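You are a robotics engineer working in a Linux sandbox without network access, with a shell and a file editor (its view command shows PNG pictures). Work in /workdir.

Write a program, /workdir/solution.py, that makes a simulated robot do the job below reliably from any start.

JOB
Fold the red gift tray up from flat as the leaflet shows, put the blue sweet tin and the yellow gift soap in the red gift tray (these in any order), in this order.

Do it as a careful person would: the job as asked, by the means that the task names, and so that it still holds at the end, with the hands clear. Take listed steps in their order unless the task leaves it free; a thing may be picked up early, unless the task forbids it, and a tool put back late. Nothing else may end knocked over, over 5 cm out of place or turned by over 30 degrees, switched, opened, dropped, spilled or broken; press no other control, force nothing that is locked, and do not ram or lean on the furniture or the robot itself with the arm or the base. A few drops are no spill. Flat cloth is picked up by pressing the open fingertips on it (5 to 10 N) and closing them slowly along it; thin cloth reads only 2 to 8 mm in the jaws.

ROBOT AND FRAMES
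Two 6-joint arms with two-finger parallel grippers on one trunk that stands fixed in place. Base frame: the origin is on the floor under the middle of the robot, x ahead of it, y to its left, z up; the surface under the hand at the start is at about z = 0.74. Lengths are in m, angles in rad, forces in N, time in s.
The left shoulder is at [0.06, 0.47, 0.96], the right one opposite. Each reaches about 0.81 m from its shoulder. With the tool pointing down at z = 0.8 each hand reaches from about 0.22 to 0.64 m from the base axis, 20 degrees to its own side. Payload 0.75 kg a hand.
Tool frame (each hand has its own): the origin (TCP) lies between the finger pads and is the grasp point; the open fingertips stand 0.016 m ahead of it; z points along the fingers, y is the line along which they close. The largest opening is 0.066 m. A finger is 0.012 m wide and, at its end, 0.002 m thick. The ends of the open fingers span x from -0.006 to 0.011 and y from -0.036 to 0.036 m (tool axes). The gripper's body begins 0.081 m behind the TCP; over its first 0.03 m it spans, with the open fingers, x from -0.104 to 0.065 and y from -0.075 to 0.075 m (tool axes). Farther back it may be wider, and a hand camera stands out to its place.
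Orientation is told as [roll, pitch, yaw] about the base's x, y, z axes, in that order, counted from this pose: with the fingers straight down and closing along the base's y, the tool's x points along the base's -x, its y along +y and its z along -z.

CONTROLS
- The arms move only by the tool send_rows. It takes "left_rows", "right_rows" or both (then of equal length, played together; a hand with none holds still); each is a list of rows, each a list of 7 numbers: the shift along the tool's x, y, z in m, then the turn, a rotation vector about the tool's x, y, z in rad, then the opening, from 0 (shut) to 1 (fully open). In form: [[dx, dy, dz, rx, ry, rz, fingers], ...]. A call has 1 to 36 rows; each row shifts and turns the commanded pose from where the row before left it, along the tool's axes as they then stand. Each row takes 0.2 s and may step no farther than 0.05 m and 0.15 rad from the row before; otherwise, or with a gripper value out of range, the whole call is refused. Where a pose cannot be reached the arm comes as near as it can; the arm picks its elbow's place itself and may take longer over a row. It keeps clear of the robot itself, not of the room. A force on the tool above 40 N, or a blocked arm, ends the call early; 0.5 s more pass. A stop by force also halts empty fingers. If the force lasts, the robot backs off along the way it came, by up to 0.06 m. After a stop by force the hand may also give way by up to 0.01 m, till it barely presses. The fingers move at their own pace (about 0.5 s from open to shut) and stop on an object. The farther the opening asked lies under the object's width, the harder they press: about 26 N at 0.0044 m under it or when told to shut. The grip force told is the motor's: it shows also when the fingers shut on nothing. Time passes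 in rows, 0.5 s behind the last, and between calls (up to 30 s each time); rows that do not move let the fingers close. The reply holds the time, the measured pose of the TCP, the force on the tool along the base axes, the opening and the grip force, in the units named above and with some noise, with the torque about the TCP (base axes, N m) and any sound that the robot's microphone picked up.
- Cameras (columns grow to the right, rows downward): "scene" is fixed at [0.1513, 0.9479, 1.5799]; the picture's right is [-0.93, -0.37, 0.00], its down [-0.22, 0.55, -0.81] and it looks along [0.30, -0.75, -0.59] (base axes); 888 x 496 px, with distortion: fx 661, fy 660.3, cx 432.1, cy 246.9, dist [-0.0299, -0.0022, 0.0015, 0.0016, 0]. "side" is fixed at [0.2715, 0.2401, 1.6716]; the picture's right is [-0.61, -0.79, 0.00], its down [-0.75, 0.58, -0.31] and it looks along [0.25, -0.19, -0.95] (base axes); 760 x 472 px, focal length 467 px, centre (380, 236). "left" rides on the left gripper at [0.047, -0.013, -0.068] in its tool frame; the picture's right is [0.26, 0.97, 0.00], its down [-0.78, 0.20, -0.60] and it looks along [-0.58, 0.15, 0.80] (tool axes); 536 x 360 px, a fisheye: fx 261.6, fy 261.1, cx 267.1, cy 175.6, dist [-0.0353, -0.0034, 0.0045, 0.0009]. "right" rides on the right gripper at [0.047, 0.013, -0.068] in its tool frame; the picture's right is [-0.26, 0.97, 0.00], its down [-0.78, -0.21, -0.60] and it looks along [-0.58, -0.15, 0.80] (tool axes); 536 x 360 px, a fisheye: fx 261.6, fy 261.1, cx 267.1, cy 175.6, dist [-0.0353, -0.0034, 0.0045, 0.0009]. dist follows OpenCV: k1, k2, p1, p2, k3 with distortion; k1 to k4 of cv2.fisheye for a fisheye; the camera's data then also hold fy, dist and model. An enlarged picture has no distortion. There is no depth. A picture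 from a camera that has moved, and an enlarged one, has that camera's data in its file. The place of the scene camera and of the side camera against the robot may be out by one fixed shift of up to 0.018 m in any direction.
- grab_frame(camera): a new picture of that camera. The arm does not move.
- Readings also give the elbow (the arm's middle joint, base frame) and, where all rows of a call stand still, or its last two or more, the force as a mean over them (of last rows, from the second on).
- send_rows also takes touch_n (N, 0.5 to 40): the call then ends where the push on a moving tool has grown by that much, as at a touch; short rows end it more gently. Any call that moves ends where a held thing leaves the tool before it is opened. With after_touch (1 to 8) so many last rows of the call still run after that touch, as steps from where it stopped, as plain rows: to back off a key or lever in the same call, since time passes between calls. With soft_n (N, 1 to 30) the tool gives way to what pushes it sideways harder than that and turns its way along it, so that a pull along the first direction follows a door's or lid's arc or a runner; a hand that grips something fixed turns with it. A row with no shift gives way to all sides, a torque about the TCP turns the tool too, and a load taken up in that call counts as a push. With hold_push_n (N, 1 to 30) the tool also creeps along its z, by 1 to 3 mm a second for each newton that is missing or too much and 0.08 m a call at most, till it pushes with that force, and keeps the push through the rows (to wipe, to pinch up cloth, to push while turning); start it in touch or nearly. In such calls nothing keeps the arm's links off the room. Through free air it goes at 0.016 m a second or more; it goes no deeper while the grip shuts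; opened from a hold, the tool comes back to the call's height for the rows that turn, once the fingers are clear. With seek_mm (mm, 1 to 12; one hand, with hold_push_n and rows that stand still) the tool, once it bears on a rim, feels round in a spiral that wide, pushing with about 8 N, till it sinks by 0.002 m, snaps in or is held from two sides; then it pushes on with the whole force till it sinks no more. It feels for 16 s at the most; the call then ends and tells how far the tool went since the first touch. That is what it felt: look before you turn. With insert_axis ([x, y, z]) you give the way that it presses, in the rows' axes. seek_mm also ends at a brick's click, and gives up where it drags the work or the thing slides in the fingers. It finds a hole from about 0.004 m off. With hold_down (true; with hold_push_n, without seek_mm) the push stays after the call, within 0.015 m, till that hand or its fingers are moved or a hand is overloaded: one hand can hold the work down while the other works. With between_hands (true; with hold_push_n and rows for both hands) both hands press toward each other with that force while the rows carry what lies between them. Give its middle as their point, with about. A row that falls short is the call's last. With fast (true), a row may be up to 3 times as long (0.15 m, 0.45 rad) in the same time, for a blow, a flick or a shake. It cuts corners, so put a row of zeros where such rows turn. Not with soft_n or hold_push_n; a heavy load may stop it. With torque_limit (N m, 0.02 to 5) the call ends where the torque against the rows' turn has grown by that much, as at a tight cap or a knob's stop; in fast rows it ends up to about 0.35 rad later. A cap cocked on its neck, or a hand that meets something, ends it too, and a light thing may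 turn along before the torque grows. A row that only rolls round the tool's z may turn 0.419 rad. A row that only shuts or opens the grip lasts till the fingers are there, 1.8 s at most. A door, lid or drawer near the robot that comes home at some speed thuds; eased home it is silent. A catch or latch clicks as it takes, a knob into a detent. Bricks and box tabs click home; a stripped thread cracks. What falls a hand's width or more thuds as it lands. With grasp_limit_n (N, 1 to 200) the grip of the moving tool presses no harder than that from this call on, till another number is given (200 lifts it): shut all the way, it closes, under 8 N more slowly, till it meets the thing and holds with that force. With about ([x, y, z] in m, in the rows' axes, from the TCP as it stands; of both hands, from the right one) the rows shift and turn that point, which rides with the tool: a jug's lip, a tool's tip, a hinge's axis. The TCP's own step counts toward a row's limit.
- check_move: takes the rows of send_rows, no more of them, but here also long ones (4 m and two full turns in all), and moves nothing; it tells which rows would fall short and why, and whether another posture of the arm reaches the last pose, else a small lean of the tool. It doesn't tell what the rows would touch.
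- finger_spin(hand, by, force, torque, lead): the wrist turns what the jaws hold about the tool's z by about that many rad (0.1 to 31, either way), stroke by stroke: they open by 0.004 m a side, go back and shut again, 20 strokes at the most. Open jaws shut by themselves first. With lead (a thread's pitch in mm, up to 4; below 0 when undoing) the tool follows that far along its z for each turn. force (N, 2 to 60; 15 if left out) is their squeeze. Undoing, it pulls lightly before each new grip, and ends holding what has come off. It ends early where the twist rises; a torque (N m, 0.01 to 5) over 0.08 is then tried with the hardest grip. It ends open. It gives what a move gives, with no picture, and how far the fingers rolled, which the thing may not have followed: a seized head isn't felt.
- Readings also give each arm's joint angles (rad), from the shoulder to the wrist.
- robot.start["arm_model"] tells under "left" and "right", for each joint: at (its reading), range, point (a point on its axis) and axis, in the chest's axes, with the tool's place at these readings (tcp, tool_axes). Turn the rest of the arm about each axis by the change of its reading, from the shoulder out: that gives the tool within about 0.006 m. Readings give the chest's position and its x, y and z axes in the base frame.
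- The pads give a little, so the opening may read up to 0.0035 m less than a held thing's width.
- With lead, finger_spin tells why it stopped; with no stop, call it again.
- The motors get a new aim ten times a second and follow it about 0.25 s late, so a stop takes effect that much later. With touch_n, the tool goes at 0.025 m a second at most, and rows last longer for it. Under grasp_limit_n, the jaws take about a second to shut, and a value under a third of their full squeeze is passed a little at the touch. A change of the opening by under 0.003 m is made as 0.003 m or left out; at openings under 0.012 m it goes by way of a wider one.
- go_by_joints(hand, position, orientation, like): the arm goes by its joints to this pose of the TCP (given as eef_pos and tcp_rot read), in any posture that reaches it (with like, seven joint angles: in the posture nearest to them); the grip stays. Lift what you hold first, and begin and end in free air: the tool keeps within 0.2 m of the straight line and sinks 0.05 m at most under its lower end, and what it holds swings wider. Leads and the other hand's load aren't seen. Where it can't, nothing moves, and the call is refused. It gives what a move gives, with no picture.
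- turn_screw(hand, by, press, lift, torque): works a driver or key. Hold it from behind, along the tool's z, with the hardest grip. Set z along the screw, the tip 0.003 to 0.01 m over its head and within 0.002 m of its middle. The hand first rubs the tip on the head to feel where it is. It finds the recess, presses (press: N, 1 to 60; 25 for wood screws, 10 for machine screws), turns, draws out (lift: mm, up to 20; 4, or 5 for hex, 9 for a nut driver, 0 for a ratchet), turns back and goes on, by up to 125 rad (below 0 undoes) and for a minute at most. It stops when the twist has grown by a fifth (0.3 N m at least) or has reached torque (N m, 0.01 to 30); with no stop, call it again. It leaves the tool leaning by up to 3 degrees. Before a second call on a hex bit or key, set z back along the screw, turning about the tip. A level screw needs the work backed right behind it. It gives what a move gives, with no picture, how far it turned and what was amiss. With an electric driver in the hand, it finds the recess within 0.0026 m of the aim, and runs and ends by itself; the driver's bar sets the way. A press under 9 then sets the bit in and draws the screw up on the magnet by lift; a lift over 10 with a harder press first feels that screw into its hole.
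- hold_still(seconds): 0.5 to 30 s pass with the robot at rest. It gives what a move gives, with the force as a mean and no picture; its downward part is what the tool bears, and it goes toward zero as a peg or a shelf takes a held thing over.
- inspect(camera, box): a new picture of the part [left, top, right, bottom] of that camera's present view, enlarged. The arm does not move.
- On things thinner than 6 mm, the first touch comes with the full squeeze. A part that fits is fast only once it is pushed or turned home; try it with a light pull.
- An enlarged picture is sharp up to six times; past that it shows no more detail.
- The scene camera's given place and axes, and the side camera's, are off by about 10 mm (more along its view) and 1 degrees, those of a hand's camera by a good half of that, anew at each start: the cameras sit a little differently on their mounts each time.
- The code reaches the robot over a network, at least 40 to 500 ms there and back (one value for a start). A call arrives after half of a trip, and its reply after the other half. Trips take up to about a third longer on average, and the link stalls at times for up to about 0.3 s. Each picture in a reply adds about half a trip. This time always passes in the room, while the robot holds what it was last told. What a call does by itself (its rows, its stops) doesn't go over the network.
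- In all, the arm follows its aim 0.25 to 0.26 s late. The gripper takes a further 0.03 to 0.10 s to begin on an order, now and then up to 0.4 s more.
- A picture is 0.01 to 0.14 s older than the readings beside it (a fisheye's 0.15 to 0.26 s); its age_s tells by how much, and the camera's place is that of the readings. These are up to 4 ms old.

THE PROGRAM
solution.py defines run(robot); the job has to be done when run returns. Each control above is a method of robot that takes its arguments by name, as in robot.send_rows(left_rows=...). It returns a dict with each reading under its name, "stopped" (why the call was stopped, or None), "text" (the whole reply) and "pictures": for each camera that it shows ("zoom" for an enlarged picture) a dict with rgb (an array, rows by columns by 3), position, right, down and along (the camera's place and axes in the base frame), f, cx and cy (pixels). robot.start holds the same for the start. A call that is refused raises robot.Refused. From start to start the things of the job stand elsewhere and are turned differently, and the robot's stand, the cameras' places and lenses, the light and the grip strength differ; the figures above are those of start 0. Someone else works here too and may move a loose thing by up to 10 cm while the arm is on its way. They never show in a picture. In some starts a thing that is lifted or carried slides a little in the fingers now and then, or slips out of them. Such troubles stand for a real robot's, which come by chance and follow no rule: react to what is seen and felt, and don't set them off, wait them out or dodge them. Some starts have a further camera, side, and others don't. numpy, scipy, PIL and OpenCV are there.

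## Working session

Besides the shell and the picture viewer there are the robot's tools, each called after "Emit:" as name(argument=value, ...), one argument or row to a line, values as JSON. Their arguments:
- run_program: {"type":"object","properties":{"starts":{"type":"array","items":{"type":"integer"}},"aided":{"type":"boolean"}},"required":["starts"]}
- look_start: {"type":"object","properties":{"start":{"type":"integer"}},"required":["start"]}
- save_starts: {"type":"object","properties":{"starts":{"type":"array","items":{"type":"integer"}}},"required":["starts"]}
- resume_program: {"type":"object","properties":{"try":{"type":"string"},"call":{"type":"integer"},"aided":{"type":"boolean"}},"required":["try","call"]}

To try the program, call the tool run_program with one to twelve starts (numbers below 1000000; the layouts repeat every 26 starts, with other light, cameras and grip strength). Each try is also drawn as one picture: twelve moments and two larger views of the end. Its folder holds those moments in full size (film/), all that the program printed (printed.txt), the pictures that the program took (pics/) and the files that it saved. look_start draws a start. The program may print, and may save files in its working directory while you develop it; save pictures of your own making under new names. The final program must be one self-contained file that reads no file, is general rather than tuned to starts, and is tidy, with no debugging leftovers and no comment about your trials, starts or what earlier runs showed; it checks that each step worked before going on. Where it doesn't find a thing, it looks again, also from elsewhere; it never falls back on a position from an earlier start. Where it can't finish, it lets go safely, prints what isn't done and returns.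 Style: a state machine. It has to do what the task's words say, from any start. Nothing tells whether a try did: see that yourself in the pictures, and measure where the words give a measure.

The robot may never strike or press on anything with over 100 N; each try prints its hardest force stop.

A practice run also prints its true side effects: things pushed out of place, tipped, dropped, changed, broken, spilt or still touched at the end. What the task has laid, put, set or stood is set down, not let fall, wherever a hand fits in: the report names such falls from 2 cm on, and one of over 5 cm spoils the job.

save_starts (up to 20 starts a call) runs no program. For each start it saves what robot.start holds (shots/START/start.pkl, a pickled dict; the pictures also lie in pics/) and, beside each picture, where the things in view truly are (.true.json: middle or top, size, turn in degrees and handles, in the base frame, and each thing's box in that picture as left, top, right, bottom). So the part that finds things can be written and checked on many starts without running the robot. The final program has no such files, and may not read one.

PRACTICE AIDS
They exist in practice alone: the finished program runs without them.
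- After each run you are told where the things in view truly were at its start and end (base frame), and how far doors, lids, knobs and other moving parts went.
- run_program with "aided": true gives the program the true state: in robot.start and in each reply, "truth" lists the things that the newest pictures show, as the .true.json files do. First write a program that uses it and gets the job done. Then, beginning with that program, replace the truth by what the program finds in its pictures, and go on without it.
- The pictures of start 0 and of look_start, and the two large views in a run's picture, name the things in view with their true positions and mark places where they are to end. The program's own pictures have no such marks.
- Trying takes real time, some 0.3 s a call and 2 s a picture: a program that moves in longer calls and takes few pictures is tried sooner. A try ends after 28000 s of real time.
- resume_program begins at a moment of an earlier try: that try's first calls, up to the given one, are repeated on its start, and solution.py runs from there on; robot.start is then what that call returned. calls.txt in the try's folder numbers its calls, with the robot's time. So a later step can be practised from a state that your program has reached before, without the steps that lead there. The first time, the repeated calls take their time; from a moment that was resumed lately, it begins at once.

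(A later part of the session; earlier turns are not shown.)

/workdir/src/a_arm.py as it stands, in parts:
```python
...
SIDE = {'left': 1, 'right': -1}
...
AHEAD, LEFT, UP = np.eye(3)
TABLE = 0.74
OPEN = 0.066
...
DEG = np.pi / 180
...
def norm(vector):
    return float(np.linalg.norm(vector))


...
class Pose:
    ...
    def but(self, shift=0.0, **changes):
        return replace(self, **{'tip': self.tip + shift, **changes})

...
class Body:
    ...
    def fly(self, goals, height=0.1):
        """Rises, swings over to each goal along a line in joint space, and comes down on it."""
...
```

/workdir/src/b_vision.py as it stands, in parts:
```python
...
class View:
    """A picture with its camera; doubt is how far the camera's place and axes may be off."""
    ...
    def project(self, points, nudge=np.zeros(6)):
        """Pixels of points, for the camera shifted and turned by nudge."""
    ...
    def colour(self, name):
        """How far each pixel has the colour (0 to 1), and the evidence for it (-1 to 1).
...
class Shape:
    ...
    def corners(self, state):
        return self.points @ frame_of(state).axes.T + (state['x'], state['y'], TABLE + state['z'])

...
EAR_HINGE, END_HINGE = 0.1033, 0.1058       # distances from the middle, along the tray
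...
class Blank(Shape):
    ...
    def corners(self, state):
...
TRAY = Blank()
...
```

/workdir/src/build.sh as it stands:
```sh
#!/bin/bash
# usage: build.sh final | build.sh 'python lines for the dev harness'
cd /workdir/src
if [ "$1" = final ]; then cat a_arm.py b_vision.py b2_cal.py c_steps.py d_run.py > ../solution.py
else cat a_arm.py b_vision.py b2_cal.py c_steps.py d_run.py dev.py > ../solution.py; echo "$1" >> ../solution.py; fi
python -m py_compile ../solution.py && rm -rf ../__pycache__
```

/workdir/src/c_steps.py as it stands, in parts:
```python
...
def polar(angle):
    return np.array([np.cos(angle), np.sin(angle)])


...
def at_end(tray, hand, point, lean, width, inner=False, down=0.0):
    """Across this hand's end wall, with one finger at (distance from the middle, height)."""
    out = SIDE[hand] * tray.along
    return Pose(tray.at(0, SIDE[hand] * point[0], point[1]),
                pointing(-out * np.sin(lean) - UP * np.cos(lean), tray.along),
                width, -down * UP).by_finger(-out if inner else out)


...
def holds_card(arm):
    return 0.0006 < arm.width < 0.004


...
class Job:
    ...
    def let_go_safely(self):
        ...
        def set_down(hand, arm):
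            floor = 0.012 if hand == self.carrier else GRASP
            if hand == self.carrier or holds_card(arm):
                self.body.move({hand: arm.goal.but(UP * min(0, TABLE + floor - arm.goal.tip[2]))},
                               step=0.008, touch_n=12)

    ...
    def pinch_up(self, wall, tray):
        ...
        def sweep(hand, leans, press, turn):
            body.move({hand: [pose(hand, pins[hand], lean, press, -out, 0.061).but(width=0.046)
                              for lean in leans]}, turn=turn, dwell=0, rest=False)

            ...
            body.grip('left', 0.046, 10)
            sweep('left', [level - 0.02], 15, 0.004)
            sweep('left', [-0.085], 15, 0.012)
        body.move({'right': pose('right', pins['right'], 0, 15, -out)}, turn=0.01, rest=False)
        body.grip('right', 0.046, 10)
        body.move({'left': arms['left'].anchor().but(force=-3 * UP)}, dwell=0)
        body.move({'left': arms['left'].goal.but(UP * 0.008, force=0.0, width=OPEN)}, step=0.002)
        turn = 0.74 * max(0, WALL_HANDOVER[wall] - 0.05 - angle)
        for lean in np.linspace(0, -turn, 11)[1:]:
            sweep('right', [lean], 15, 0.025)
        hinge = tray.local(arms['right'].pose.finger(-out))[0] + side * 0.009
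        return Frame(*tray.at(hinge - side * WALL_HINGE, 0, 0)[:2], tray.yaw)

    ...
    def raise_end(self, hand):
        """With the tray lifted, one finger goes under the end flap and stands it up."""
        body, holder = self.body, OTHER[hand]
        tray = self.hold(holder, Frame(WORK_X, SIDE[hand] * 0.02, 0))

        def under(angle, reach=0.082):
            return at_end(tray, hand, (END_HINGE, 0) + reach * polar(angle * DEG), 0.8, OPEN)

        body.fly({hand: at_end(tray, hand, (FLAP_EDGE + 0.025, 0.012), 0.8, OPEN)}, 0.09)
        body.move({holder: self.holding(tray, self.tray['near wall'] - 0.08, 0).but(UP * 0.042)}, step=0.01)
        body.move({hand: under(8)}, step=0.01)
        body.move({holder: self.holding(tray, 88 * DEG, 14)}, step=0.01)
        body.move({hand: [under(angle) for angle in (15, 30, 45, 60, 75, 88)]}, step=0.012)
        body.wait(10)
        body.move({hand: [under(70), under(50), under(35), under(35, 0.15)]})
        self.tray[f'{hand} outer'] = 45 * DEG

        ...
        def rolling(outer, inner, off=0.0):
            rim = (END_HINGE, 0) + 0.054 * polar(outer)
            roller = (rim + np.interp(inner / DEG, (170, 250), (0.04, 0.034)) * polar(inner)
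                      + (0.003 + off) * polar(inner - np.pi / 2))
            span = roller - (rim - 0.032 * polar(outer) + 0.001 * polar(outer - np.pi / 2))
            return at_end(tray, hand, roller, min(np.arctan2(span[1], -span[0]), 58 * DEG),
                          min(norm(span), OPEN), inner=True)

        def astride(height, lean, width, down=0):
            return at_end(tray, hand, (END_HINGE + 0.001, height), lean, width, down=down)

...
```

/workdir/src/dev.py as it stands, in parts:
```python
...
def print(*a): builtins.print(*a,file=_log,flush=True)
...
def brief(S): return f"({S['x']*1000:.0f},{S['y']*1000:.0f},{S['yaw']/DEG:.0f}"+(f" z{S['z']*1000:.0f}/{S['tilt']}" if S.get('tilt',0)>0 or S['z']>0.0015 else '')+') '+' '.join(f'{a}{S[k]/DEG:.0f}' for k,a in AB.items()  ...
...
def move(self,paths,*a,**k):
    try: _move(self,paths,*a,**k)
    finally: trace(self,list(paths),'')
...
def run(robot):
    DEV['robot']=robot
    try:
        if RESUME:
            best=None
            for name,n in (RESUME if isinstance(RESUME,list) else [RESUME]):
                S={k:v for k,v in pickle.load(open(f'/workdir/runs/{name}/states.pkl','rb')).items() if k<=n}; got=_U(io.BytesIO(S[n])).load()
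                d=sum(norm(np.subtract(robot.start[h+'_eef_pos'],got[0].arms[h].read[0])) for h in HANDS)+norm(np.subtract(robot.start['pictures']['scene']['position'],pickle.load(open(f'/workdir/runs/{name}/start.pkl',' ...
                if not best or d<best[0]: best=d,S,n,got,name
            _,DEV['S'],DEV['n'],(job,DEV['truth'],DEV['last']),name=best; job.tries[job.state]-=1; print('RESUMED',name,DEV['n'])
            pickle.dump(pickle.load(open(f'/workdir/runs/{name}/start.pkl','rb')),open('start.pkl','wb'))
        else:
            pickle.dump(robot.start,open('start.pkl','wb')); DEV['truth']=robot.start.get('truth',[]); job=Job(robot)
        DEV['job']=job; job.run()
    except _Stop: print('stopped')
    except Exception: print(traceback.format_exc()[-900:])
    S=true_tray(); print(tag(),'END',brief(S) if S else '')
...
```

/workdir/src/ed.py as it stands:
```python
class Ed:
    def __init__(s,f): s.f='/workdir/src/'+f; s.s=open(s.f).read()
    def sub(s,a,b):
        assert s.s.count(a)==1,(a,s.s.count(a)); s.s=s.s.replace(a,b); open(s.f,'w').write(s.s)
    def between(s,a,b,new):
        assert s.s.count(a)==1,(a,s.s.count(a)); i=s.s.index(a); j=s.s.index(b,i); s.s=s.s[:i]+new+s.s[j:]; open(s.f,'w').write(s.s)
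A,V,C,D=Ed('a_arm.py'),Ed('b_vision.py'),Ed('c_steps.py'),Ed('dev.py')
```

Emit:
resume_program(
  try="057_start5",
  call=74,
  aided=true,
)

```text
start 5: the program ran to its end; ended at 160 s after 0 calls; force stops 0; side effects: none; picture: runs/060_start5/film.png
truly, at the start (base frame, m): red gift tray middle [0.389, 0.203, 0.741], turned 93.0 degrees; blue sweet tin middle [0.663, 0.253, 0.76], turned 23.0 degrees; red gift tray inside top [0.385, 0.203, 0.742], turned 93.0 degrees; yellow gift soap middle [0.488, -0.236, 0.756], turned 95.0 degrees; red gift tray left inner wall middle [0.399, 0.015, 0.741], turned to 0.0 degrees (shut 90.0, open 0.0); red gift tray left wall top middle [0.398, 0.043, 0.741], turned to 0.0 degrees (shut 90.0, open 0.0); red gift tray left back ear middle [0.301, 0.063, 0.741], turned to 0.0 degrees (shut 90.0, open 0.0); red gift tray left outer wall middle [0.396, 0.071, 0.741], turned to 0.0 degrees (shut 90.0, open 0.0); red gift tray back wall middle [0.292, 0.197, 0.741], turned to -0.0 degrees (shut 90.0, open 0.0); red gift tray right outer wall middle [0.382, 0.335, 0.741], turned to 0.0 degrees (shut 90.0, open 0.0); red gift tray right back ear middle [0.286, 0.332, 0.741], turned to 0.0 degrees (shut 90.0, open 0.0); red gift tray left front ear middle [0.492, 0.073, 0.741], turned to 0.0 degrees (shut 90.0, open 0.0); red gift tray right wall top middle [0.38, 0.363, 0.741], turned to 0.0 degrees (shut 90.0, open 0.0); red gift tray front wall middle [0.486, 0.208, 0.741], turned to 0.0 degrees (shut 90.0, open 0.0); red gift tray right inner wall middle [0.379, 0.391, 0.741], turned to 0.0 degrees (shut 90.0, open 0.0); red gift tray right front ear middle [0.477, 0.343, 0.741], turned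 to 0.0 degrees (shut 90.0, open 0.0)
truly, at the end (base frame, m): red gift tray middle [0.375, 0.022, 0.741], turned 90.0 degrees; blue sweet tin middle [0.663, 0.253, 0.76], turned 23.0 degrees; red gift tray inside top [0.371, 0.022, 0.742], turned 90.0 degrees; yellow gift soap middle [0.51, -0.331, 0.756], turned 1.0 degrees; red gift tray right back ear middle [0.28, 0.158, 0.741], turned to 0.0 degrees (shut 90.0, open 0.0); red gift tray right inner wall middle [0.376, 0.21, 0.741], turned to 0.0 degrees (shut 90.0, open 0.0); red gift tray right wall top middle [0.376, 0.182, 0.741], turned to 0.0 degrees (shut 90.0, open 0.0); red gift tray left inner wall middle [0.373, -0.166, 0.741], turned to 0.0 degrees (shut 90.0, open 0.0); red gift tray right outer wall middle [0.375, 0.154, 0.741], turned to -0.0 degrees (shut 90.0, open 0.0); red gift tray left wall top middle [0.374, -0.138, 0.741], turned to -0.0 degrees (shut 90.0, open 0.0); red gift tray left back ear middle [0.278, -0.112, 0.741], turned to -0.0 degrees (shut 90.0, open 0.0); red gift tray left outer wall middle [0.374, -0.11, 0.741], turned to 0.0 degrees (shut 90.0, open 0.0); red gift tray right front ear middle [0.471, 0.157, 0.741], turned to -0.0 degrees (shut 90.0, open 0.0); red gift tray left front ear middle [0.469, -0.113, 0.741], turned to -0.0 degrees (shut 90.0, open 0.0); red gift tray back wall middle [0.277, 0.023, 0.741], turned to 0.0 degrees (shut 90.0, open 0.0); red gift tray front wall middle [0.472, 0.022, 0.741], turned to 0.0 degrees (shut 90.0, open 0.0)
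truly, parts that move: red gift tray left inner wall turns from 90 (shut) to 0 (open) degrees: 0 at the start, 0 to 0.1 on the way, 0 at the end; red gift tray left wall top turns from 90 (shut) to 0 (open) degrees: 0 at the start, -0.1 to 0 on the way, -0 at the end; red gift tray left back ear turns from 90 (shut) to 0 (open) degrees: 0 at the start, 0 to 0 on the way, -0 at the end; red gift tray left outer wall turns from 90 (shut) to 0 (open) degrees: 0 at the start, 0 to 0 on the way, 0 at the end; red gift tray back wall turns from 90 (shut) to 0 (open) degrees: -0 at the start, -0 to -0 on the way, 0 at the end; red gift tray right outer wall turns from 90 (shut) to 0 (open) degrees: 0 at the start, 0 to 0 on the way, -0 at the end; red gift tray right back ear turns from 90 (shut) to 0 (open) degrees: 0 at the start, 0 to 0 on the way, 0 at the end; red gift tray left front ear turns from 90 (shut) to 0 (open) degrees: 0 at the start, 0 to 0 on the way, -0 at the end
```

```bash
cd /workdir; ls runs | tail -2; ./lg 059 0 200|head -32; ./lg 060 0 200 | head -32
```

```text
059_start8
060_start5
```

```bash
cd /workdir; cat runs/060_start5/log.txt; python - <<'E'
import pickle,io
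class U(pickle.Unpickler):
    def persistent_load(s,k): return None
for r in (8,5): print(list(pickle.load(open(f'/workdir/runs/057_start{r}/states.pkl','rb')))[:9])
E
```

```text
Traceback (most recent call last):
  File "solution.py", line 1457, in run
    d=sum(norm(np.subtract(robot.start[h+'_eef_pos'],got[0].arms[h].read[0])) for h in HANDS)+norm(np.subtract(robot.start['pictures']['scene']['position'],pickle.load(open(f'/workdir/runs/{name}/start.pkl','rb'))['pictures']['scene']['position']))+1e-4*abs(robot.start['time_s']-got[2]['time_s'])
                                                                                                               ~~~~~~~~~~~~~~~~~~~~~~~^^^^^^^^^
KeyError: 'scene'

[0 0s] END 
[0, 44, 48, 62, 66, 73, 77, 85, 89]
[0, 44, 48, 62, 66, 70, 74, 104, 107]
```

```bash
cd /workdir/src; cat > e.py <<'E'
from ed import *
D.between("+norm(np.subtract(robot.start['pictures']['scene']['position']","\n                if not best","+1e-3*abs(robot.start['time_s']-got[2]['time_s'])")
E
python e.py; ./build.sh "RESUME=[('057_start8',89),('057_start1',75),('057_start5',74)]
STOP=lambda j:j.state[0]=='survey'"; sed -n '/if RESUME:/,/else:/p' dev.py | cut -c1-220
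```

```text
        if RESUME:
            best=None
            for name,n in (RESUME if isinstance(RESUME,list) else [RESUME]):
                S={k:v for k,v in pickle.load(open(f'/workdir/runs/{name}/states.pkl','rb')).items() if k<=n}; got=_U(io.BytesIO(S[n])).load()
                d=sum(norm(np.subtract(robot.start[h+'_eef_pos'],got[0].arms[h].read[0])) for h in HANDS)+1e-3*abs(robot.start['time_s']-got[2]['time_s'])
                if not best or d<best[0]: best=d,S,n,got,name
            _,DEV['S'],DEV['n'],(job,DEV['truth'],DEV['last']),name=best; job.tries[job.state]-=1; print('RESUMED',name,DEV['n'])
            pickle.dump(pickle.load(open(f'/workdir/runs/{name}/start.pkl','rb')),open('start.pkl','wb'))
        else:
```

Emit:
resume_program(
  try="057_start5",
  call=74,
  aided=true,
)

```text
start 5: the program ran to its end; ended at 250 s after 34 calls; force stops 0; side effects: none; picture: runs/061_start5/film.png
truly, at the start (base frame, m): red gift tray middle [0.389, 0.203, 0.741], turned 93.0 degrees; blue sweet tin middle [0.663, 0.253, 0.76], turned 23.0 degrees; red gift tray inside top [0.385, 0.203, 0.742], turned 93.0 degrees; yellow gift soap middle [0.488, -0.236, 0.756], turned 95.0 degrees; red gift tray left inner wall middle [0.399, 0.015, 0.741], turned to 0.0 degrees (shut 90.0, open 0.0); red gift tray left wall top middle [0.398, 0.043, 0.741], turned to 0.0 degrees (shut 90.0, open 0.0); red gift tray left back ear middle [0.301, 0.063, 0.741], turned to 0.0 degrees (shut 90.0, open 0.0); red gift tray left outer wall middle [0.396, 0.071, 0.741], turned to 0.0 degrees (shut 90.0, open 0.0); red gift tray back wall middle [0.292, 0.197, 0.741], turned to -0.0 degrees (shut 90.0, open 0.0); red gift tray right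 outer wall middle [0.382, 0.335, 0.741], turned to 0.0 degrees (shut 90.0, open 0.0); red gift tray right back ear middle [0.286, 0.332, 0.741], turned to 0.0 degrees (shut 90.0, open 0.0); red gift tray left front ear middle [0.492, 0.073, 0.741], turned to 0.0 degrees (shut 90.0, open 0.0); red gift tray right wall top middle [0.38, 0.363, 0.741], turned to 0.0 degrees (shut 90.0, open 0.0); red gift tray front wall middle [0.486, 0.208, 0.741], turned to 0.0 degrees (shut 90.0, open 0.0); red gift tray right inner wall middle [0.379, 0.391, 0.741], turned to 0.0 degrees (shut 90.0, open 0.0); red gift tray right front ear middle [0.477, 0.343, 0.741], turned to 0.0 degrees (shut 90.0, open 0.0)
truly, at the end (base frame, m): red gift tray middle [0.422, 0.002, 0.741], turned 89.0 degrees; blue sweet tin middle [0.663, 0.253, 0.76], turned 23.0 degrees; red gift tray inside top [0.418, 0.002, 0.742], turned 89.0 degrees; yellow gift soap middle [0.51, -0.331, 0.756], turned 1.0 degrees; red gift tray right front ear middle [0.5, 0.136, 0.765], turned to 0.0 degrees (shut 90.0, open 0.0); red gift tray front wall middle [0.499, 0.001, 0.766], turned to 76.1 degrees (shut 90.0, open 0.0); red gift tray right outer wall middle [0.423, 0.134, 0.741], turned to 0.2 degrees (shut 90.0, open 0.0); red gift tray right wall top middle [0.423, 0.162, 0.741], turned to 0.0 degrees (shut 90.0, open 0.0); red gift tray right inner wall middle [0.423, 0.19, 0.741], turned to 0.0 degrees (shut 90.0, open 0.0); red gift tray right back ear middle [0.327, 0.138, 0.741], turned to 0.2 degrees (shut 90.0, open 0.0); red gift tray back wall middle [0.324, 0.003, 0.741], turned to 0.0 degrees (shut 90.0, open 0.0); red gift tray left front ear middle [0.497, -0.134, 0.765], turned to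 0.0 degrees (shut 90.0, open 0.0); red gift tray left back ear middle [0.325, -0.132, 0.741], turned to 0.2 degrees (shut 90.0, open 0.0); red gift tray left outer wall middle [0.42, -0.13, 0.741], turned to 0.2 degrees (shut 90.0, open 0.0); red gift tray left inner wall middle [0.42, -0.186, 0.741], turned to 0.0 degrees (shut 90.0, open 0.0); red gift tray left wall top middle [0.42, -0.158, 0.741], turned to -0.0 degrees (shut 90.0, open 0.0)
truly, parts that move: red gift tray left inner wall turns from 90 (shut) to 0 (open) degrees: 0 at the start, 0 to 0 on the way, 0 at the end; red gift tray left wall top turns from 90 (shut) to 0 (open) degrees: 0 at the start, -0.1 to 0 on the way, -0 at the end; red gift tray left back ear turns from 90 (shut) to 0 (open) degrees: 0 at the start, 0 to 0.2 on the way, 0.2 at the end; red gift tray left outer wall turns from 90 (shut) to 0 (open) degrees: 0 at the start, 0 to 0.2 on the way, 0.2 at the end; red gift tray back wall turns from 90 (shut) to 0 (open) degrees: -0 at the start, -0 to -0 on the way, 0 at the end; red gift tray right outer wall turns from 90 (shut) to 0 (open) degrees: 0 at the start, 0 to 0.2 on the way, 0.2 at the end; red gift tray right back ear turns from 90 (shut) to 0 (open) degrees: 0 at the start, 0 to 0.2 on the way, 0.2 at the end; red gift tray left front ear turns from 90 (shut) to 0 (open) degrees: 0 at the start, 0 to 0 on the way, 0 at the end
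```

```bash
cd /workdir; ./lg 061; ./lg 061 0 200|head -32
```

```text
RESUMED 057_start5 74
[74 0s] STATE raise_wall far wall
   EXTRA 98 ['LOST']
stopped
[108 250s] END (422,2,-1) F76
75 pinch_up:1157 fly (375,22,0) |l 103,76,27 e1,2,-2 F-5,4,-1 w65.9 |r 99,-81,30 e0,0,0 F7,5,0 w65.9
76 pinch_up:1158 land (375,22,0) |l 103,75,18 e0,0,2 F-2,1,2 w65.9 |r 98,-81,17 e-1,0,0 F-6,-4,0 w65.9
77 pinch_up:1158 land (375,22,0) |l 103,76,4 e1,2,-1 F-5,4,7 w65.9 |r 99,-83,5 e0,-1,0 F-5,-4,7 w65.5
78 pinch_up:1160 (375,22,0) |l 103,77,2 e0,1,0 F0,0,18 w65.9 |r 99,-83,3 e-1,-1,0 F-5,-4,12 w65.9
79 pinch_up:1163 grip (375,22,0) |l 101,77,2 e-2,1,0 F-7,5,16 w60.8
80 pinch_up:1164 sweep (375,22,0) |l 101,78,3 e1,1,0 F10,-6,14 w60.8
81 pinch_up:1165 sweep (375,22,0) F8 |l 101,78,6 e0,1,0 F10,-8,15 w60.5
82 pinch_up:1166 (375,22,0) F8 |r 99,-84,3 e-1,-1,-1 F11,7,9 w65.9
83 pinch_up:1167 grip (374,23,-1) F8 |r 101,-84,3 e0,-2,-1 F9,7,11 w56.2
84 pinch_up:1168 (371,21,1) F8 |l 108,79,6 e2,2,0 F1,-1,2 w47.2
85 pinch_up:1169 (369,21,0) F7 |l 105,81,8 e-2,3,-6 F6,-4,-2 w65.9
86 pinch_up:1172 sweep (369,21,0) F11 |r 103,-85,5 e1,-3,-1 F12,7,9 w50.4
87 pinch_up:1172 sweep (369,21,0) F16 |r 102,-85,7 e0,-4,-1 F13,8,8 w50.0
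88 pinch_up:1172 sweep (369,21,0) F20 |r 102,-85,9 e0,-4,-2 F11,6,9 w50.0
89 pinch_up:1172 sweep (368,21,-1) F24 |r 103,-84,11 e0,-5,-3 F9,6,10 w49.3
90 pinch_up:1172 sweep (367,21,-1) F28 |r 103,-85,13 e-1,-5,-3 F7,6,10 w48.2
91 pinch_up:1172 sweep (367,21,-1) F33 |r 101,-85,15 e-1,-5,-3 F5,7,8 w48.2
92 pinch_up:1172 sweep (367,21,-1) F38 |r 100,-85,17 e-1,-5,-4 F2,3,9 w48.2
93 pinch_up:1172 sweep (368,21,-1) F43 |r 98,-84,19 e0,-4,-4 F0,-2,13 w48.2
94 pinch_up:1172 sweep (368,21,-1) F47 |r 97,-84,20 e0,-4,-5 F0,-6,21 w48.2
95 pinch_up:1172 sweep (368,22,-1) F52 |r 95,-85,21 e0,-4,-5 F1,-3,21 w48.2
96 raise_wall:1119 (368,22,-1) F52 |l 99,69,27 e1,1,2 F-7,3,1 w44.6
97 raise_wall:1122 grip (367,21,0) F54 |l 101,69,27 e1,1,2 F-3,3,4 w4.0
 EXTRA 98 ['LOST']
99 raise_wall:1124 let_go (369,21,-1) F60 |r 94,-83,23 e0,0,1 F-2,-3,0 w46.8
100 raise_wall:1124 let_go (369,21,-1) F61 |r 98,-83,28 e4,1,7 F0,-2,4 w65.2
101 raise_wall:1124 let_go (370,21,-1) F62 |r 95,-82,100 e2,1,0 F4,4,-6 w65.9
102 raise_wall:1127 park (371,21,-2) F65 |r -59,-272,192 e2,1,2 F5,4,0 w65.9
103 raise_wall:1129 (424,-1,1) F129 |l 58,68,27 e1,-2,6 F-1,1,4 w0.7
105 raise_wall:1133 (422,2,-1) F88 |l 80,69,34 e6,0,8 F8,-4,5 w0.7
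106 raise_wall:1134 let_go (422,2,-1) F87 |l 80,69,34 e6,-1,8 F8,-5,5 w0.7
107 raise_wall:1134 let_go (422,2,-1) F76 |l 80,69,34 e6,-1,8 F2,-2,1 w34.9
```

```bash
cd /workdir/src; cat > e.py <<'E'
from ed import *
C.sub("        for lean in np.linspace(0, -turn, 11)[1:]:\n            sweep('right', [lean], 15, 0.025)\n","        sweep('right', np.linspace(0, -turn / 2, 5), 15, 0.022)\n        sweep('right', np.linspace(-turn / 2, -turn, 5)[1:], 11, 0.018)\n")
C.sub("self.tray['near wall'] - 0.08, 0)","72 * DEG, 0)")
E
python e.py; ./build.sh "RESUME=[('057_start1',226),('057_start5',276)]
STOP=lambda j:DEV['t']>1300 or j.tries[j.state]>2 and j.state[0]!='survey'"
```

```text
(no output)
```

Emit:
resume_program(
  try="057_start1",
  call=226,
  aided=true,
)

```text
start 1: the program ran to its end; ended at 686 s after 53 calls; force stops 2, the hardest at 40 N; side effects: none; picture: runs/062_start1/film.png
truly, at the start (base frame, m): red gift tray middle [0.446, 0.099, 0.741], turned 52.0 degrees; blue sweet tin middle [0.534, 0.347, 0.76], turned -130.0 degrees; red gift tray inside top [0.443, 0.101, 0.742], turned 52.0 degrees; yellow gift soap middle [0.546, -0.254, 0.756], turned -120.0 degrees; red gift tray right back ear middle [0.456, 0.264, 0.741], turned to 0.0 degrees (shut 90.0, open 0.0); red gift tray right inner wall middle [0.563, 0.246, 0.741], turned to 0.0 degrees (shut 90.0, open 0.0); red gift tray right wall top middle [0.546, 0.224, 0.741], turned to 0.0 degrees (shut 90.0, open 0.0); red gift tray left inner wall middle [0.329, -0.048, 0.741], turned to 0.0 degrees (shut 90.0, open 0.0); red gift tray right outer wall middle [0.528, 0.202, 0.741], turned to 0.0 degrees (shut 90.0, open 0.0); red gift tray left wall top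 middle [0.346, -0.027, 0.741], turned to 0.0 degrees (shut 90.0, open 0.0); red gift tray left outer wall middle [0.364, -0.004, 0.741], turned to 0.0 degrees (shut 90.0, open 0.0); red gift tray left front ear middle [0.437, -0.066, 0.741], turned to 0.0 degrees (shut 90.0, open 0.0); red gift tray left back ear middle [0.287, 0.053, 0.741], turned to 0.0 degrees (shut 90.0, open 0.0); red gift tray back wall middle [0.37, 0.159, 0.741], turned to 0.0 degrees (shut 90.0, open 0.0); red gift tray right front ear middle [0.605, 0.145, 0.741], turned to 0.0 degrees (shut 90.0, open 0.0); red gift tray front wall middle [0.522, 0.038, 0.741], turned to 0.0 degrees (shut 90.0, open 0.0)
truly, at the end (base frame, m): red gift tray middle [0.392, 0.017, 0.741], turned 92.0 degrees; blue sweet tin middle [0.534, 0.347, 0.76], turned -130.0 degrees; red gift tray inside top [0.388, 0.017, 0.742], turned 92.0 degrees; yellow gift soap middle [0.519, -0.333, 0.756], turned 180.0 degrees; red gift tray right inner wall middle [0.387, 0.18, 0.8], turned to 1.3 degrees (shut 90.0, open 0.0); red gift tray right wall top middle [0.388, 0.161, 0.78], turned to 1.3 degrees (shut 90.0, open 0.0); red gift tray right back ear middle [0.343, 0.119, 0.772], turned to 89.1 degrees (shut 90.0, open 0.0); red gift tray right outer wall middle [0.388, 0.141, 0.76], turned to 45.2 degrees (shut 90.0, open 0.0); red gift tray left inner wall middle [0.399, -0.171, 0.742], turned to 0.0 degrees (shut 90.0, open 0.0); red gift tray left back ear middle [0.35, -0.089, 0.772], turned to 88.5 degrees (shut 90.0, open 0.0); red gift tray right front ear middle [0.435, 0.123, 0.773], turned to 86.8 degrees (shut 90.0, open 0.0); red gift tray left wall top middle [0.398, -0.143, 0.741], turned to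 -0.1 degrees (shut 90.0, open 0.0); red gift tray left outer wall middle [0.397, -0.115, 0.741], turned to 0.4 degrees (shut 90.0, open 0.0); red gift tray left front ear middle [0.442, -0.086, 0.773], turned to 87.8 degrees (shut 90.0, open 0.0); red gift tray back wall middle [0.315, 0.014, 0.766], turned to 77.0 degrees (shut 90.0, open 0.0); red gift tray front wall middle [0.47, 0.019, 0.766], turned to 75.7 degrees (shut 90.0, open 0.0)
truly, parts that move: red gift tray right back ear turns from 90 (shut) to 0 (open) degrees: 0 at the start, 0 to 150 on the way, 89.1 at the end; red gift tray right inner wall turns from 90 (shut) to 0 (open) degrees: 0 at the start, 0 to 5.1 on the way, 1.3 at the end; red gift tray right wall top turns from 90 (shut) to 0 (open) degrees: 0 at the start, -0.4 to 5.8 on the way, 1.3 at the end; red gift tray left inner wall turns from 90 (shut) to 0 (open) degrees: 0 at the start, 0 to 0.1 on the way, 0 at the end; red gift tray right outer wall turns from 90 (shut) to 0 (open) degrees: 0 at the start, 0 to 82.3 on the way, 45.2 at the end; red gift tray left wall top turns from 90 (shut) to 0 (open) degrees: 0 at the start, -0.1 to 0 on the way, -0.1 at the end; red gift tray left outer wall turns from 90 (shut) to 0 (open) degrees: 0 at the start, 0 to 1 on the way, 0.4 at the end; red gift tray left front ear turns from 90 (shut) to 0 (open) degrees: 0 at the start, -0.3 to 150.1 on the way, 87.8 at the end
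```

```bash
cd /workdir; W=200 ./lg 062
```

```text
RESUMED 057_start1 226
[226 0s] STATE raise_end left
[229 566s] SEEN (392,24,1) N80 F77 LN86 LF91 RN80 RF87 1.00  TRUE (389,21,1) N82 F76 LN88 LF87 RN88 RF88
[239 600s] SEEN (392,18,1) N82 F76 LN86 LF91 RN80 RF85 Lo47 0.96  TRUE (389,16,1) N88 F76 LN89 LF87 RN88 RF88 Lo46
[239 600s] STATE roll_end left
   EXTRA 242 ['stopped in row 22 (L): the force on the tool passed its limit at 40 N (the readings are from after the stop); the commanded pose is now the me']
roll_end left: stopped in row 22 (L): the force on the tool passed its limit at 40 N (the readings are from after the stop); the commanded pose is now the measured one
   EXTRA 245 ["stopped in row 3 (R): the force on the tool changed by as much as was asked; the commanded pose now lies on the row's line, as far along as t"]
letting go with the R: stopped in row 3 (right hand): the force on the tool changed by as much as was asked; the commanded pose now lies on the row's line, as far along as the tool got
[258 638s] SEEN (394,19,1) N79 F75 LN86 LF91 RN80 RF88 Lo47 0.95  TRUE (392,16,1) N77 F76 LN89 LF87 RN88 RF88 Lo45
[258 638s] STATE roll_end left
   EXTRA 263 ['stopped in row 22 (L): the force on the tool passed its limit at 40 N (the readings are from after the stop); the commanded pose is now the me']
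roll_end left: stopped in row 22 (L): the force on the tool passed its limit at 40 N (the readings are from after the stop); the commanded pose is now the measured one
[279 686s] SEEN (394,20,2) N78 F76 LN87 LF90 RN79 RF88 Lo47 0.97  TRUE (392,17,2) N77 F76 LN89 LF87 RN88 RF88 Lo45
[279 686s] STATE roll_end left
stopped
[279 686s] END (392,17,2) N77 F76 LN89 LF87 RN88 RF88 Lo45
```

```bash
cd /workdir; ./lg 062 227 248; ls runs/062_start1 runs/062_start1/film | head -40 | tr '\n' ' '; grep -n "def roll\|def end_\|def tuck" -A32 dev/c_steps_v1.py | head -90
```

```text
227 hold:1192 (389,21,1) N82 F76 LN88 LF87 RN88 RF88 |r -73,-53,28 e1,2,1 F5,10,6 w0.9
[229 566s] SEEN (392,24,1) N80 F77 LN86 LF91 RN80 RF87 g261 1.00 TRUE (389,21,1) N82 F76 LN88 LF87 RN88 RF88
230 raise_end:1234 fly (389,20,1) N82 F76 LN88 LF87 RN88 RF88 |l 1,216,36 e-2,-2,0 F-1,0,-1 w65.8
231 raise_end:1235 (389,22,1 z26/12) N60 F76 LN88 LF87 RN88 RF88 |r -75,-54,67 e1,0,0 F2,3,-2 w0.9
232 raise_end:1236 (391,19,1 z25/12) N60 F76 LN88 LF87 RN88 RF88 Lo4 |l 0,167,35 e-1,-2,0 F-2,0,0 w66.0
233 raise_end:1237 (389,14,1) N89 F76 LN88 LF87 RN88 RF88 Lo10 Lt5 Li5 |r -70,-52,28 e-1,-7,1 F-6,-13,20 w0.9
234 raise_end:1238 (389,14,1) N89 F76 LN89 LF87 RN88 RF88 Lo82 Lt6 Li5 |l 3,94,107 e0,-1,1 F-2,1,0 w66.0
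236 raise_end:1240 (389,15,1) N89 F76 LN89 LF87 RN88 RF88 Lo46 |l 0,213,107 e-3,-2,-3 F0,-1,-2 w65.8
237 look:971 park (389,16,1) N88 F76 LN89 LF87 RN88 RF88 Lo46 |l -84,234,188 e1,-1,-2 F3,-3,-1 w65.8
[239 600s] SEEN (392,18,1) N82 F76 LN86 LF91 RN80 RF85 Lo47 g262 0.96 TRUE (389,16,1) N88 F76 LN89 LF87 RN88 RF88 Lo46
[239 600s] STATE roll_end left
240 hold:1192 (391,16,1) N82 F76 LN89 LF87 RN88 RF88 Lo46 |r -72,-53,27 e1,0,1 F1,4,6 w0.9
241 roll_end:1261 (391,15,1) N87 F76 LN89 LF87 RN88 RF88 Lo46 |r -70,-53,27 e0,-1,1 F0,2,13 w0.9
 EXTRA 242 ['stopped in row 22 (left hand): the force on the tool passed its limit at 40 N (the readings are from after the stop); the commanded pose is now the me']
242 roll_end:1262 fly (391,15,1) N88 F76 LN89 LF87 RN88 RF88 Lo46 |l 2,217,28 e0,0,0 F-3,3,6 w64.8
roll_end left: stopped in row 22 (left hand): the force on the tool passed its limit at 40 N (the readings are from after the stop); the commanded pose is now the measure
243 let_go_safely:953 <lambda> (391,15,1) N87 F76 LN89 LF87 RN88 RF88 Lo46 |l 2,216,29 e0,0,0 F-1,0,2 w64.9
244 let_go_safely:953 <lambda> (391,15,1) N87 F76 LN89 LF87 RN88 RF88 Lo46 |r -70,-53,28 e0,0,0 F-2,-3,-1 w0.9
 EXTRA 245 ["stopped in row 3 (right hand): the force on the tool changed by as much as was asked; the commanded pose now lies on the row's line, as far along as t"]
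245 set_down:937 (392,16,1) N87 F76 LN89 LF87 RN88 RF88 Lo46 |r -70,-53,28 e0,0,0 F3,4,0 w0.9
letting go with the right hand: stopped in row 3 (right hand): the force on the tool changed by as much as was asked; the commanded pose now lies on the row's line, as fa
246 draw_back:942 grip (392,16,1) N87 F76 LN89 LF87 RN88 RF88 Lo46 |l 1,215,29 e0,0,0 F-1,1,2 w65.5
247 draw_back:943 (392,16,1) N87 F76 LN89 LF87 RN88 RF88 Lo46 |l -1,238,54 e-1,1,-1 F-1,1,-2 w65.8
248 draw_back:942 grip (392,16,1) N77 F76 LN89 LF87 RN88 RF88 Lo45 |r -71,-53,27 e-1,0,0 F-1,-1,0 w29.8
runs/062_start1: calls.txt film film.png log.txt look0229.pkl look0239.pkl look0258.pkl look0279.pkl pics printed.txt solution.py start.pkl states.pkl  runs/062_start1/film: 00_0s.png 01_33s.png 02_74s.png 03_107s.png 04_140s.png 05_177s.png 06_251s.png 07_313s.png 08_394s.png 09_516s.png 10_639s.png 11_686s.png 243:    def end_is_locked(self, hand):
244-        """Only the tabs in their slots keep an end wall upright and its inner wall down."""
245-        return (self.tray[f'{hand} outer'] > 80 * DEG
246-                and self.tray[f'{hand} top'] + self.tray[f'{hand} inner'] > 120 * DEG)
247-
248-    def in_tray(self, gift):
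249-        return bool(gift) and np.all(
250-            np.abs(frame_of(self.tray).local(frame_of(gift).origin)[:2]) < (0.052, 0.082))
251-
252-    def survey(self):
253-        tray = self.look()
254-        steps = self.open_steps()
255-        if not steps:
256-            return ('done',)
257-        if steps[0][0] != 'put_in':
258-            for name, gift in self.gifts.items():
259-                if gift and in_the_way(gift):
260-                    return 'set_aside', name
261-        if steps[0] == ('raise_near_wall',) and self.tray['near wall'] < 55 * DEG and np.any(
262-                np.abs([*NEAR_WALL_PLACE.local(tray.origin)[:2], tray.yaw]) > (0.014, 0.035, 0.12)):
263-            return ('drag_blank',)
264-        return steps[0]
265-
266-    # ---- the long walls
267-
268-    def drag_blank(self):
269-        """Two fingertips press on the blank and slide it to where the near wall is raised."""
270-        start, end, press = frame_of(self.tray), NEAR_WALL_PLACE, 6
271-        paths = {}
272-        for hand, arm in self.arms.items():
273-            choices = [[leaning_home(arm, start.blend(end, share).at(x, SIDE[hand] * y, CARD), lean)
274-                        for share in np.linspace(0, 1, 5)]
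275-                       for y, x, lean in product((0.18, 0.14, 0.10, 0.06), (0, -0.05, 0.05), (0.3, 0.55))]
--
468:    def roll_end(self, hand):
469-        """One finger backs the end wall; the other rolls the inner wall over and seats its tabs."""
470-        body, holder = self.body, OTHER[hand]
471-        tray = self.hold(holder, Frame(WORK_X, SIDE[hand] * 0.02, 0))
472-        outer = self.tray[f'{hand} outer']
473-        inner = outer + self.tray[f'{hand} top'] + self.tray[f'{hand} inner']
474-
475:        def rolling(outer, inner, off=0.0):
476-            rim = (END_HINGE, 0) + 0.054 * polar(outer)
477-            roller = (rim + np.interp(inner / DEG, (170, 250), (0.04, 0.034)) * polar(inner)
478-                      + (0.003 + off) * polar(inner - np.pi / 2))
479-            span = roller - (rim - 0.032 * polar(outer) + 0.001 * polar(outer - np.pi / 2))
480-            return at_end(tray, hand, roller, min(np.arctan2(span[1], -span[0]), 58 * DEG),
481-                          min(norm(span), OPEN), inner=True)
482-
483-        def astride(height, lean, width, down=0):
484-            return at_end(tray, hand, (END_HINGE + 0.001, height), lean, width, down=down)
485-
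486-        body.move({holder: self.holding(tray, 88 * DEG, 14)})
487-        body.fly({hand: rolling(outer, inner, 0.035)}, 0.09)
488-        stages = [(70, 85)] + [(90, angle) for angle in (115, 140, 165, 190, 210, 230)]
489-        body.move({hand: [rolling(outer, inner)] + [rolling(a * DEG, b * DEG) for a, b in stages
490-                                                    if b * DEG > inner + 0.1]}, step=0.006, turn=0.05)
491-        body.move({hand: [astride(0.018, 0, 0.028), astride(0.006, 0, 0.028),
492-                          astride(0.013, -0.1, 0.028)]}, step=0.004)
493-        for width in (0.018, 0.012):
494-            body.move({hand: astride(0.013, -0.1, width)}, step=0.002)
495-        body.move({hand: astride(0.013, -0.1, 0.007).but(width=0)}, step=0.002, grasp_limit_n=3)
496-        body.wait(2)
497-        body.move({hand: astride(0.009, -0.1, 0.007, 16).but(width=0)}, step=0.002)
498-        body.wait(3)
499-        self.let_go(hand, 0.03)
500-        self.tray.update({f'{hand} {part}': 90 * DEG for part in ('outer', 'top', 'inner')})
501-
502-    # ---- the gifts
503-
504-    def grasping(self, hand, gift, place, closing):
505-        """The open hand around a gift, leaning no more than its reach asks for."""
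506-        arm, point = self.arms[hand], place + UP * 0.012
507-        far = norm((point - arm.shoulder)[:2])
```

```bash
cd /workdir/src; cat > e.py <<'E'
from ed import *
C.between("        def rolling(outer, inner, off=0.0):","        def astride(","""        def rolling(outer, inner):
            rim = (END_HINGE, 0) + 0.054 * polar(outer)
            roller = (rim + np.interp(inner / DEG, (170, 250), (0.04, 0.034)) * polar(inner)
                      + 0.003 * polar(inner - np.pi / 2))
            span = roller - (rim - 0.032 * polar(outer) + 0.001 * polar(outer - np.pi / 2))
            return at_end(tray, hand, roller, min(np.arctan2(span[1], -span[0]), 58 * DEG),
                          min(norm(span), OPEN, roller[1] - 0.002), inner=True)

""")
C.sub("body.fly({hand: rolling(outer, inner, 0.035)}, 0.09)","body.fly({hand: rolling(outer, inner).but(SIDE[hand] * 0.035 * tray.along)}, 0.09)")
C.sub("""            if hand == self.carrier or holds_card(arm):
                self.body.move({hand: arm.goal.but(UP * min(0, TABLE + floor - arm.goal.tip[2]))},
                               step=0.008, touch_n=12)""","""            drop = arm.goal.tip[2] - TABLE - floor
            if drop > 0.008 and (hand == self.carrier or holds_card(arm)):
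                self.body.move({hand: arm.goal.but(-drop * UP)}, step=0.008, touch_n=12)""")
E
python e.py; ./build.sh "RESUME=[('062_start1',239),('057_start5',276)]
STOP=lambda j:DEV['t']>1300 or j.tries[j.state]>1 and j.state[0]!='survey'"
```

```text
(no output)
```

Emit:
resume_program(
  try="062_start1",
  call=239,
  aided=true,
)

```text
start 1: the program ran to its end; ended at 706 s after 42 calls; force stops 0; side effects: gift tray back is still touched; picture: runs/063_start1/film.png
truly, at the start (base frame, m): red gift tray middle [0.446, 0.099, 0.741], turned 52.0 degrees; blue sweet tin middle [0.534, 0.347, 0.76], turned -130.0 degrees; red gift tray inside top [0.443, 0.101, 0.742], turned 52.0 degrees; yellow gift soap middle [0.546, -0.254, 0.756], turned -120.0 degrees; red gift tray right back ear middle [0.456, 0.264, 0.741], turned to 0.0 degrees (shut 90.0, open 0.0); red gift tray right inner wall middle [0.563, 0.246, 0.741], turned to 0.0 degrees (shut 90.0, open 0.0); red gift tray right wall top middle [0.546, 0.224, 0.741], turned to 0.0 degrees (shut 90.0, open 0.0); red gift tray left inner wall middle [0.329, -0.048, 0.741], turned to 0.0 degrees (shut 90.0, open 0.0); red gift tray right outer wall middle [0.528, 0.202, 0.741], turned to 0.0 degrees (shut 90.0, open 0.0); red gift tray left wall top middle [0.346, -0.027, 0.741], turned to 0.0 degrees (shut 90.0, open 0.0); red gift tray left outer wall middle [0.364, -0.004, 0.741], turned to 0.0 degrees (shut 90.0, open 0.0); red gift tray left front ear middle [0.437, -0.066, 0.741], turned to 0.0 degrees (shut 90.0, open 0.0); red gift tray left back ear middle [0.287, 0.053, 0.741], turned to 0.0 degrees (shut 90.0, open 0.0); red gift tray back wall middle [0.37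, 0.159, 0.741], turned to 0.0 degrees (shut 90.0, open 0.0); red gift tray right front ear middle [0.605, 0.145, 0.741], turned to 0.0 degrees (shut 90.0, open 0.0); red gift tray front wall middle [0.522, 0.038, 0.741], turned to 0.0 degrees (shut 90.0, open 0.0)
truly, at the end (base frame, m): red gift tray middle [0.392, -0.02, 0.741], turned 90.0 degrees; blue sweet tin middle [0.534, 0.347, 0.76], turned -130.0 degrees; red gift tray inside top [0.388, -0.02, 0.742], turned 90.0 degrees; yellow gift soap middle [0.519, -0.333, 0.756], turned 180.0 degrees; red gift tray back wall middle [0.32, -0.019, 0.767], turned to 87.9 degrees (shut 90.0, open 0.0); red gift tray right wall top middle [0.393, 0.084, 0.793], turned to 85.0 degrees (shut 90.0, open 0.0); red gift tray right inner wall middle [0.393, 0.081, 0.768], turned to 94.2 degrees (shut 90.0, open 0.0); red gift tray right outer wall middle [0.393, 0.086, 0.767], turned to 89.5 degrees (shut 90.0, open 0.0); red gift tray right front ear middle [0.434, 0.084, 0.768], turned to 89.6 degrees (shut 90.0, open 0.0); red gift tray front wall middle [0.466, -0.02, 0.767], turned to 84.8 degrees (shut 90.0, open 0.0); red gift tray left back ear middle [0.351, -0.123, 0.767], turned to 89.2 degrees (shut 90.0, open 0.0); red gift tray left inner wall middle [0.391, -0.181, 0.802], turned to 1.4 degrees (shut 90.0, open 0.0); red gift tray left outer wall middle [0.391, -0.143, 0.76], turned to 46.9 degrees (shut 90.0, open 0.0); red gift tray left front ear middle [0.433, -0.124, 0.768], turned to 88.9 degrees (shut 90.0, open 0.0); red gift tray left wall top middle [0.391, -0.163, 0.781], turned to 1.4 degrees (shut 90.0, open 0.0)
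truly, parts that move: red gift tray right back ear turns from 90 (shut) to 0 (open) degrees: 0 at the start, 0 to 99.3 on the way, 89.6 at the end; red gift tray right inner wall turns from 90 (shut) to 0 (open) degrees: 0 at the start, 0 to 104.6 on the way, 94.2 at the end; red gift tray right wall top turns from 90 (shut) to 0 (open) degrees: 0 at the start, -0.3 to 101.2 on the way, 85 at the end; red gift tray left inner wall turns from 90 (shut) to 0 (open) degrees: 0 at the start, 0 to 5.3 on the way, 1.4 at the end; red gift tray right outer wall turns from 90 (shut) to 0 (open) degrees: 0 at the start, 0 to 90.7 on the way, 89.5 at the end; red gift tray left wall top turns from 90 (shut) to 0 (open) degrees: 0 at the start, -0.1 to 5.8 on the way, 1.4 at the end; red gift tray left outer wall turns from 90 (shut) to 0 (open) degrees: 0 at the start, 0 to 84.4 on the way, 46.9 at the end; red gift tray left front ear turns from 90 (shut) to 0 (open) degrees: 0 at the start, 0 to 88.9 on the way, 88.9 at the end
```

```bash
cd /workdir; W=200 ./lg 063; ./lg 063 240 256
```

```text
RESUMED 062_start1 239
[239 0s] STATE roll_end left
   EXTRA 244 ['LOST']
   EXTRA 248 ['LOST']
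[259 646s] SEEN (393,18,1) N81 F86 LN86 LF90 RN80 RF85 Lo89 Lt90 Li90 0.94  TRUE (391,14,1) N88 F85 LN90 LF90 RN88 RF88 Lo90 Lt85 Li94
[259 646s] STATE raise_end right
[266 658s] SEEN (394,19,1) N90 F86 LN86 LF90 RN80 RF88 Lo89 Lt90 Li90 0.98  TRUE (392,16,1) N88 F85 LN90 LF90 RN88 RF88 Lo90 Lt85 Li94
[271 671s] SEEN (393,-18,1) N81 F85 LN90 LF89 RN80 RF88 Lo86 Lt90 Li90 0.88  TRUE (392,-21,0 z3/2) N85 F85 LN90 LF90 RN88 RF88 Lo89 Lt85 Li94
[281 706s] SEEN (395,-16,-0) N110 F85 LN90 LF86 RN26 RF58 Lo86 Lt90 Li90 Ro49 0.96  TRUE (392,-20,0) N88 F85 LN90 LF90 RN89 RF89 Lo90 Lt85 Li94 Ro47
[281 706s] STATE fold_ear right near wall
stopped
[281 706s] END (392,-20,0) N88 F85 LN90 LF90 RN89 RF89 Lo90 Lt85 Li94 Ro47
240 hold:1192 (391,16,1) N82 F76 LN89 LF87 RN88 RF88 Lo46 |r -72,-53,28 e1,0,1 F1,4,6 w0.9
241 roll_end:1261 (390,16,2) N87 F76 LN89 LF87 RN88 RF88 Lo46 |r -70,-53,28 e0,-1,1 F0,4,13 w0.9
242 roll_end:1262 fly (390,15,2) N87 F76 LN89 LF87 RN88 RF88 Lo46 |l 6,225,40 e1,-3,1 F2,0,-1 w65.8
 EXTRA 244 ['LOST']
245 roll_end:1264 (391,14,1) N88 F86 LN90 LF90 RN88 RF88 Lo89 Lt101 Li36 |l 3,97,28 e2,0,3 F3,-3,1 w26.7
246 roll_end:1266 (391,14,1 z1/1) N88 F86 LN90 LF90 RN88 RF88 Lo89 Lt101 Li54 |l 2,97,15 e1,0,3 F-2,2,0 w27.0
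247 roll_end:1269 (392,13,1) N88 F86 LN90 LF90 RN88 RF88 Lo89 Lt100 Li63 |l 3,101,14 e3,-2,2 F1,-2,0 w18.9
 EXTRA 248 ['LOST']
249 roll_end:1269 (392,14,1) N88 F84 LN90 LF90 RN88 RF88 Lo90 Lt74 Li103 |l 3,106,14 e3,1,2 F-1,2,0 w11.6
250 roll_end:1270 (392,14,1) N88 F84 LN90 LF90 RN88 RF88 Lo90 Lt74 Li104 |l 2,106,14 e3,-1,1 F3,-5,0 w8.0
252 roll_end:1272 (391,14,1) N87 F85 LN90 LF90 RN88 RF88 Lo90 Lt85 Li96 |l 1,107,2 e0,-1,-7 F1,-3,8 w6.6
254 roll_end:1274 let_go (391,15,2) N87 F85 LN90 LF90 RN88 RF88 Lo90 Lt85 Li95 |l 1,107,2 e-2,0,-6 F-2,-1,-4 w7.0
255 roll_end:1274 let_go (391,14,1) N87 F85 LN90 LF90 RN88 RF88 Lo90 Lt85 Li94 |l 1,110,4 e0,3,-5 F0,1,-2 w29.9
256 roll_end:1274 let_go (391,14,1) N88 F85 LN90 LF90 RN88 RF88 Lo90 Lt85 Li94 |l 2,110,96 e2,3,-4 F-1,1,-6 w29.9
```

```bash
cd /workdir/src; cat > tv4.py <<'E'
import sys,pickle,glob
exec(open('a_arm.py').read()+open('b_vision.py').read())
exec('\n'.join(l for l in open('dev.py').read().split('\n') if l.startswith(('AB=','def brief'))))
def load(f):
    vs,exp,st,S,tr=pickle.load(open(f,'rb'))
    return [View({**l,'rgb':cv2.imdecode(l['rgb'],1)},p,a,d) for l,p,a,d in vs],exp,st,S,tr
def draw(views,st,out='/workdir/pics/a.png',col='red',size=420):
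    rows=[]
    for v in views:
        c=TRAY.corners(st); px=v.project(c); m=(px.min(0)+px.max(0))/2; h=np.ptp(px,axis=0).max()/2+25; k=size/2/h
        M=np.array([[k,0,-k*(m[0]-h)],[0,k,-k*(m[1]-h)]])
        a=cv2.warpAffine(v.lens['rgb'],M,(size,size),flags=cv2.INTER_CUBIC); e=cv2.warpAffine(((v.colour(col)[1]+1)*127).astype(np.uint8),M,(size,size)); e=np.dstack([e]*3)
        for l in TRAY.loops: cv2.polylines(e,[((px[l]-m+h)*k).astype(np.int32)],True,(0,160,255),1)
        rows.append(np.vstack([a,e]))
    cv2.imwrite(out,np.hstack(rows)[...,::-1])
if __name__=='__main__':
    views,exp,st,S,tr=load(sys.argv[1]); draw(views,st); print(brief(exp),'|',brief(st),'|',S and brief(S))
E
python tv4.py ../runs/063_start1/look0281.pkl
```

```text
(393,-18,1) N81 F85 LN90 LF89 RN80 RF88 Lo86 Lt90 Li90 Ro45 | (395,-16,-0) N110 F85 LN90 LF86 RN26 RF58 Lo86 Lt90 Li90 Ro49 | (392,-20,0) N88 F85 LN90 LF90 RN89 RF89 Lo90 Lt85 Li94 Ro47
```

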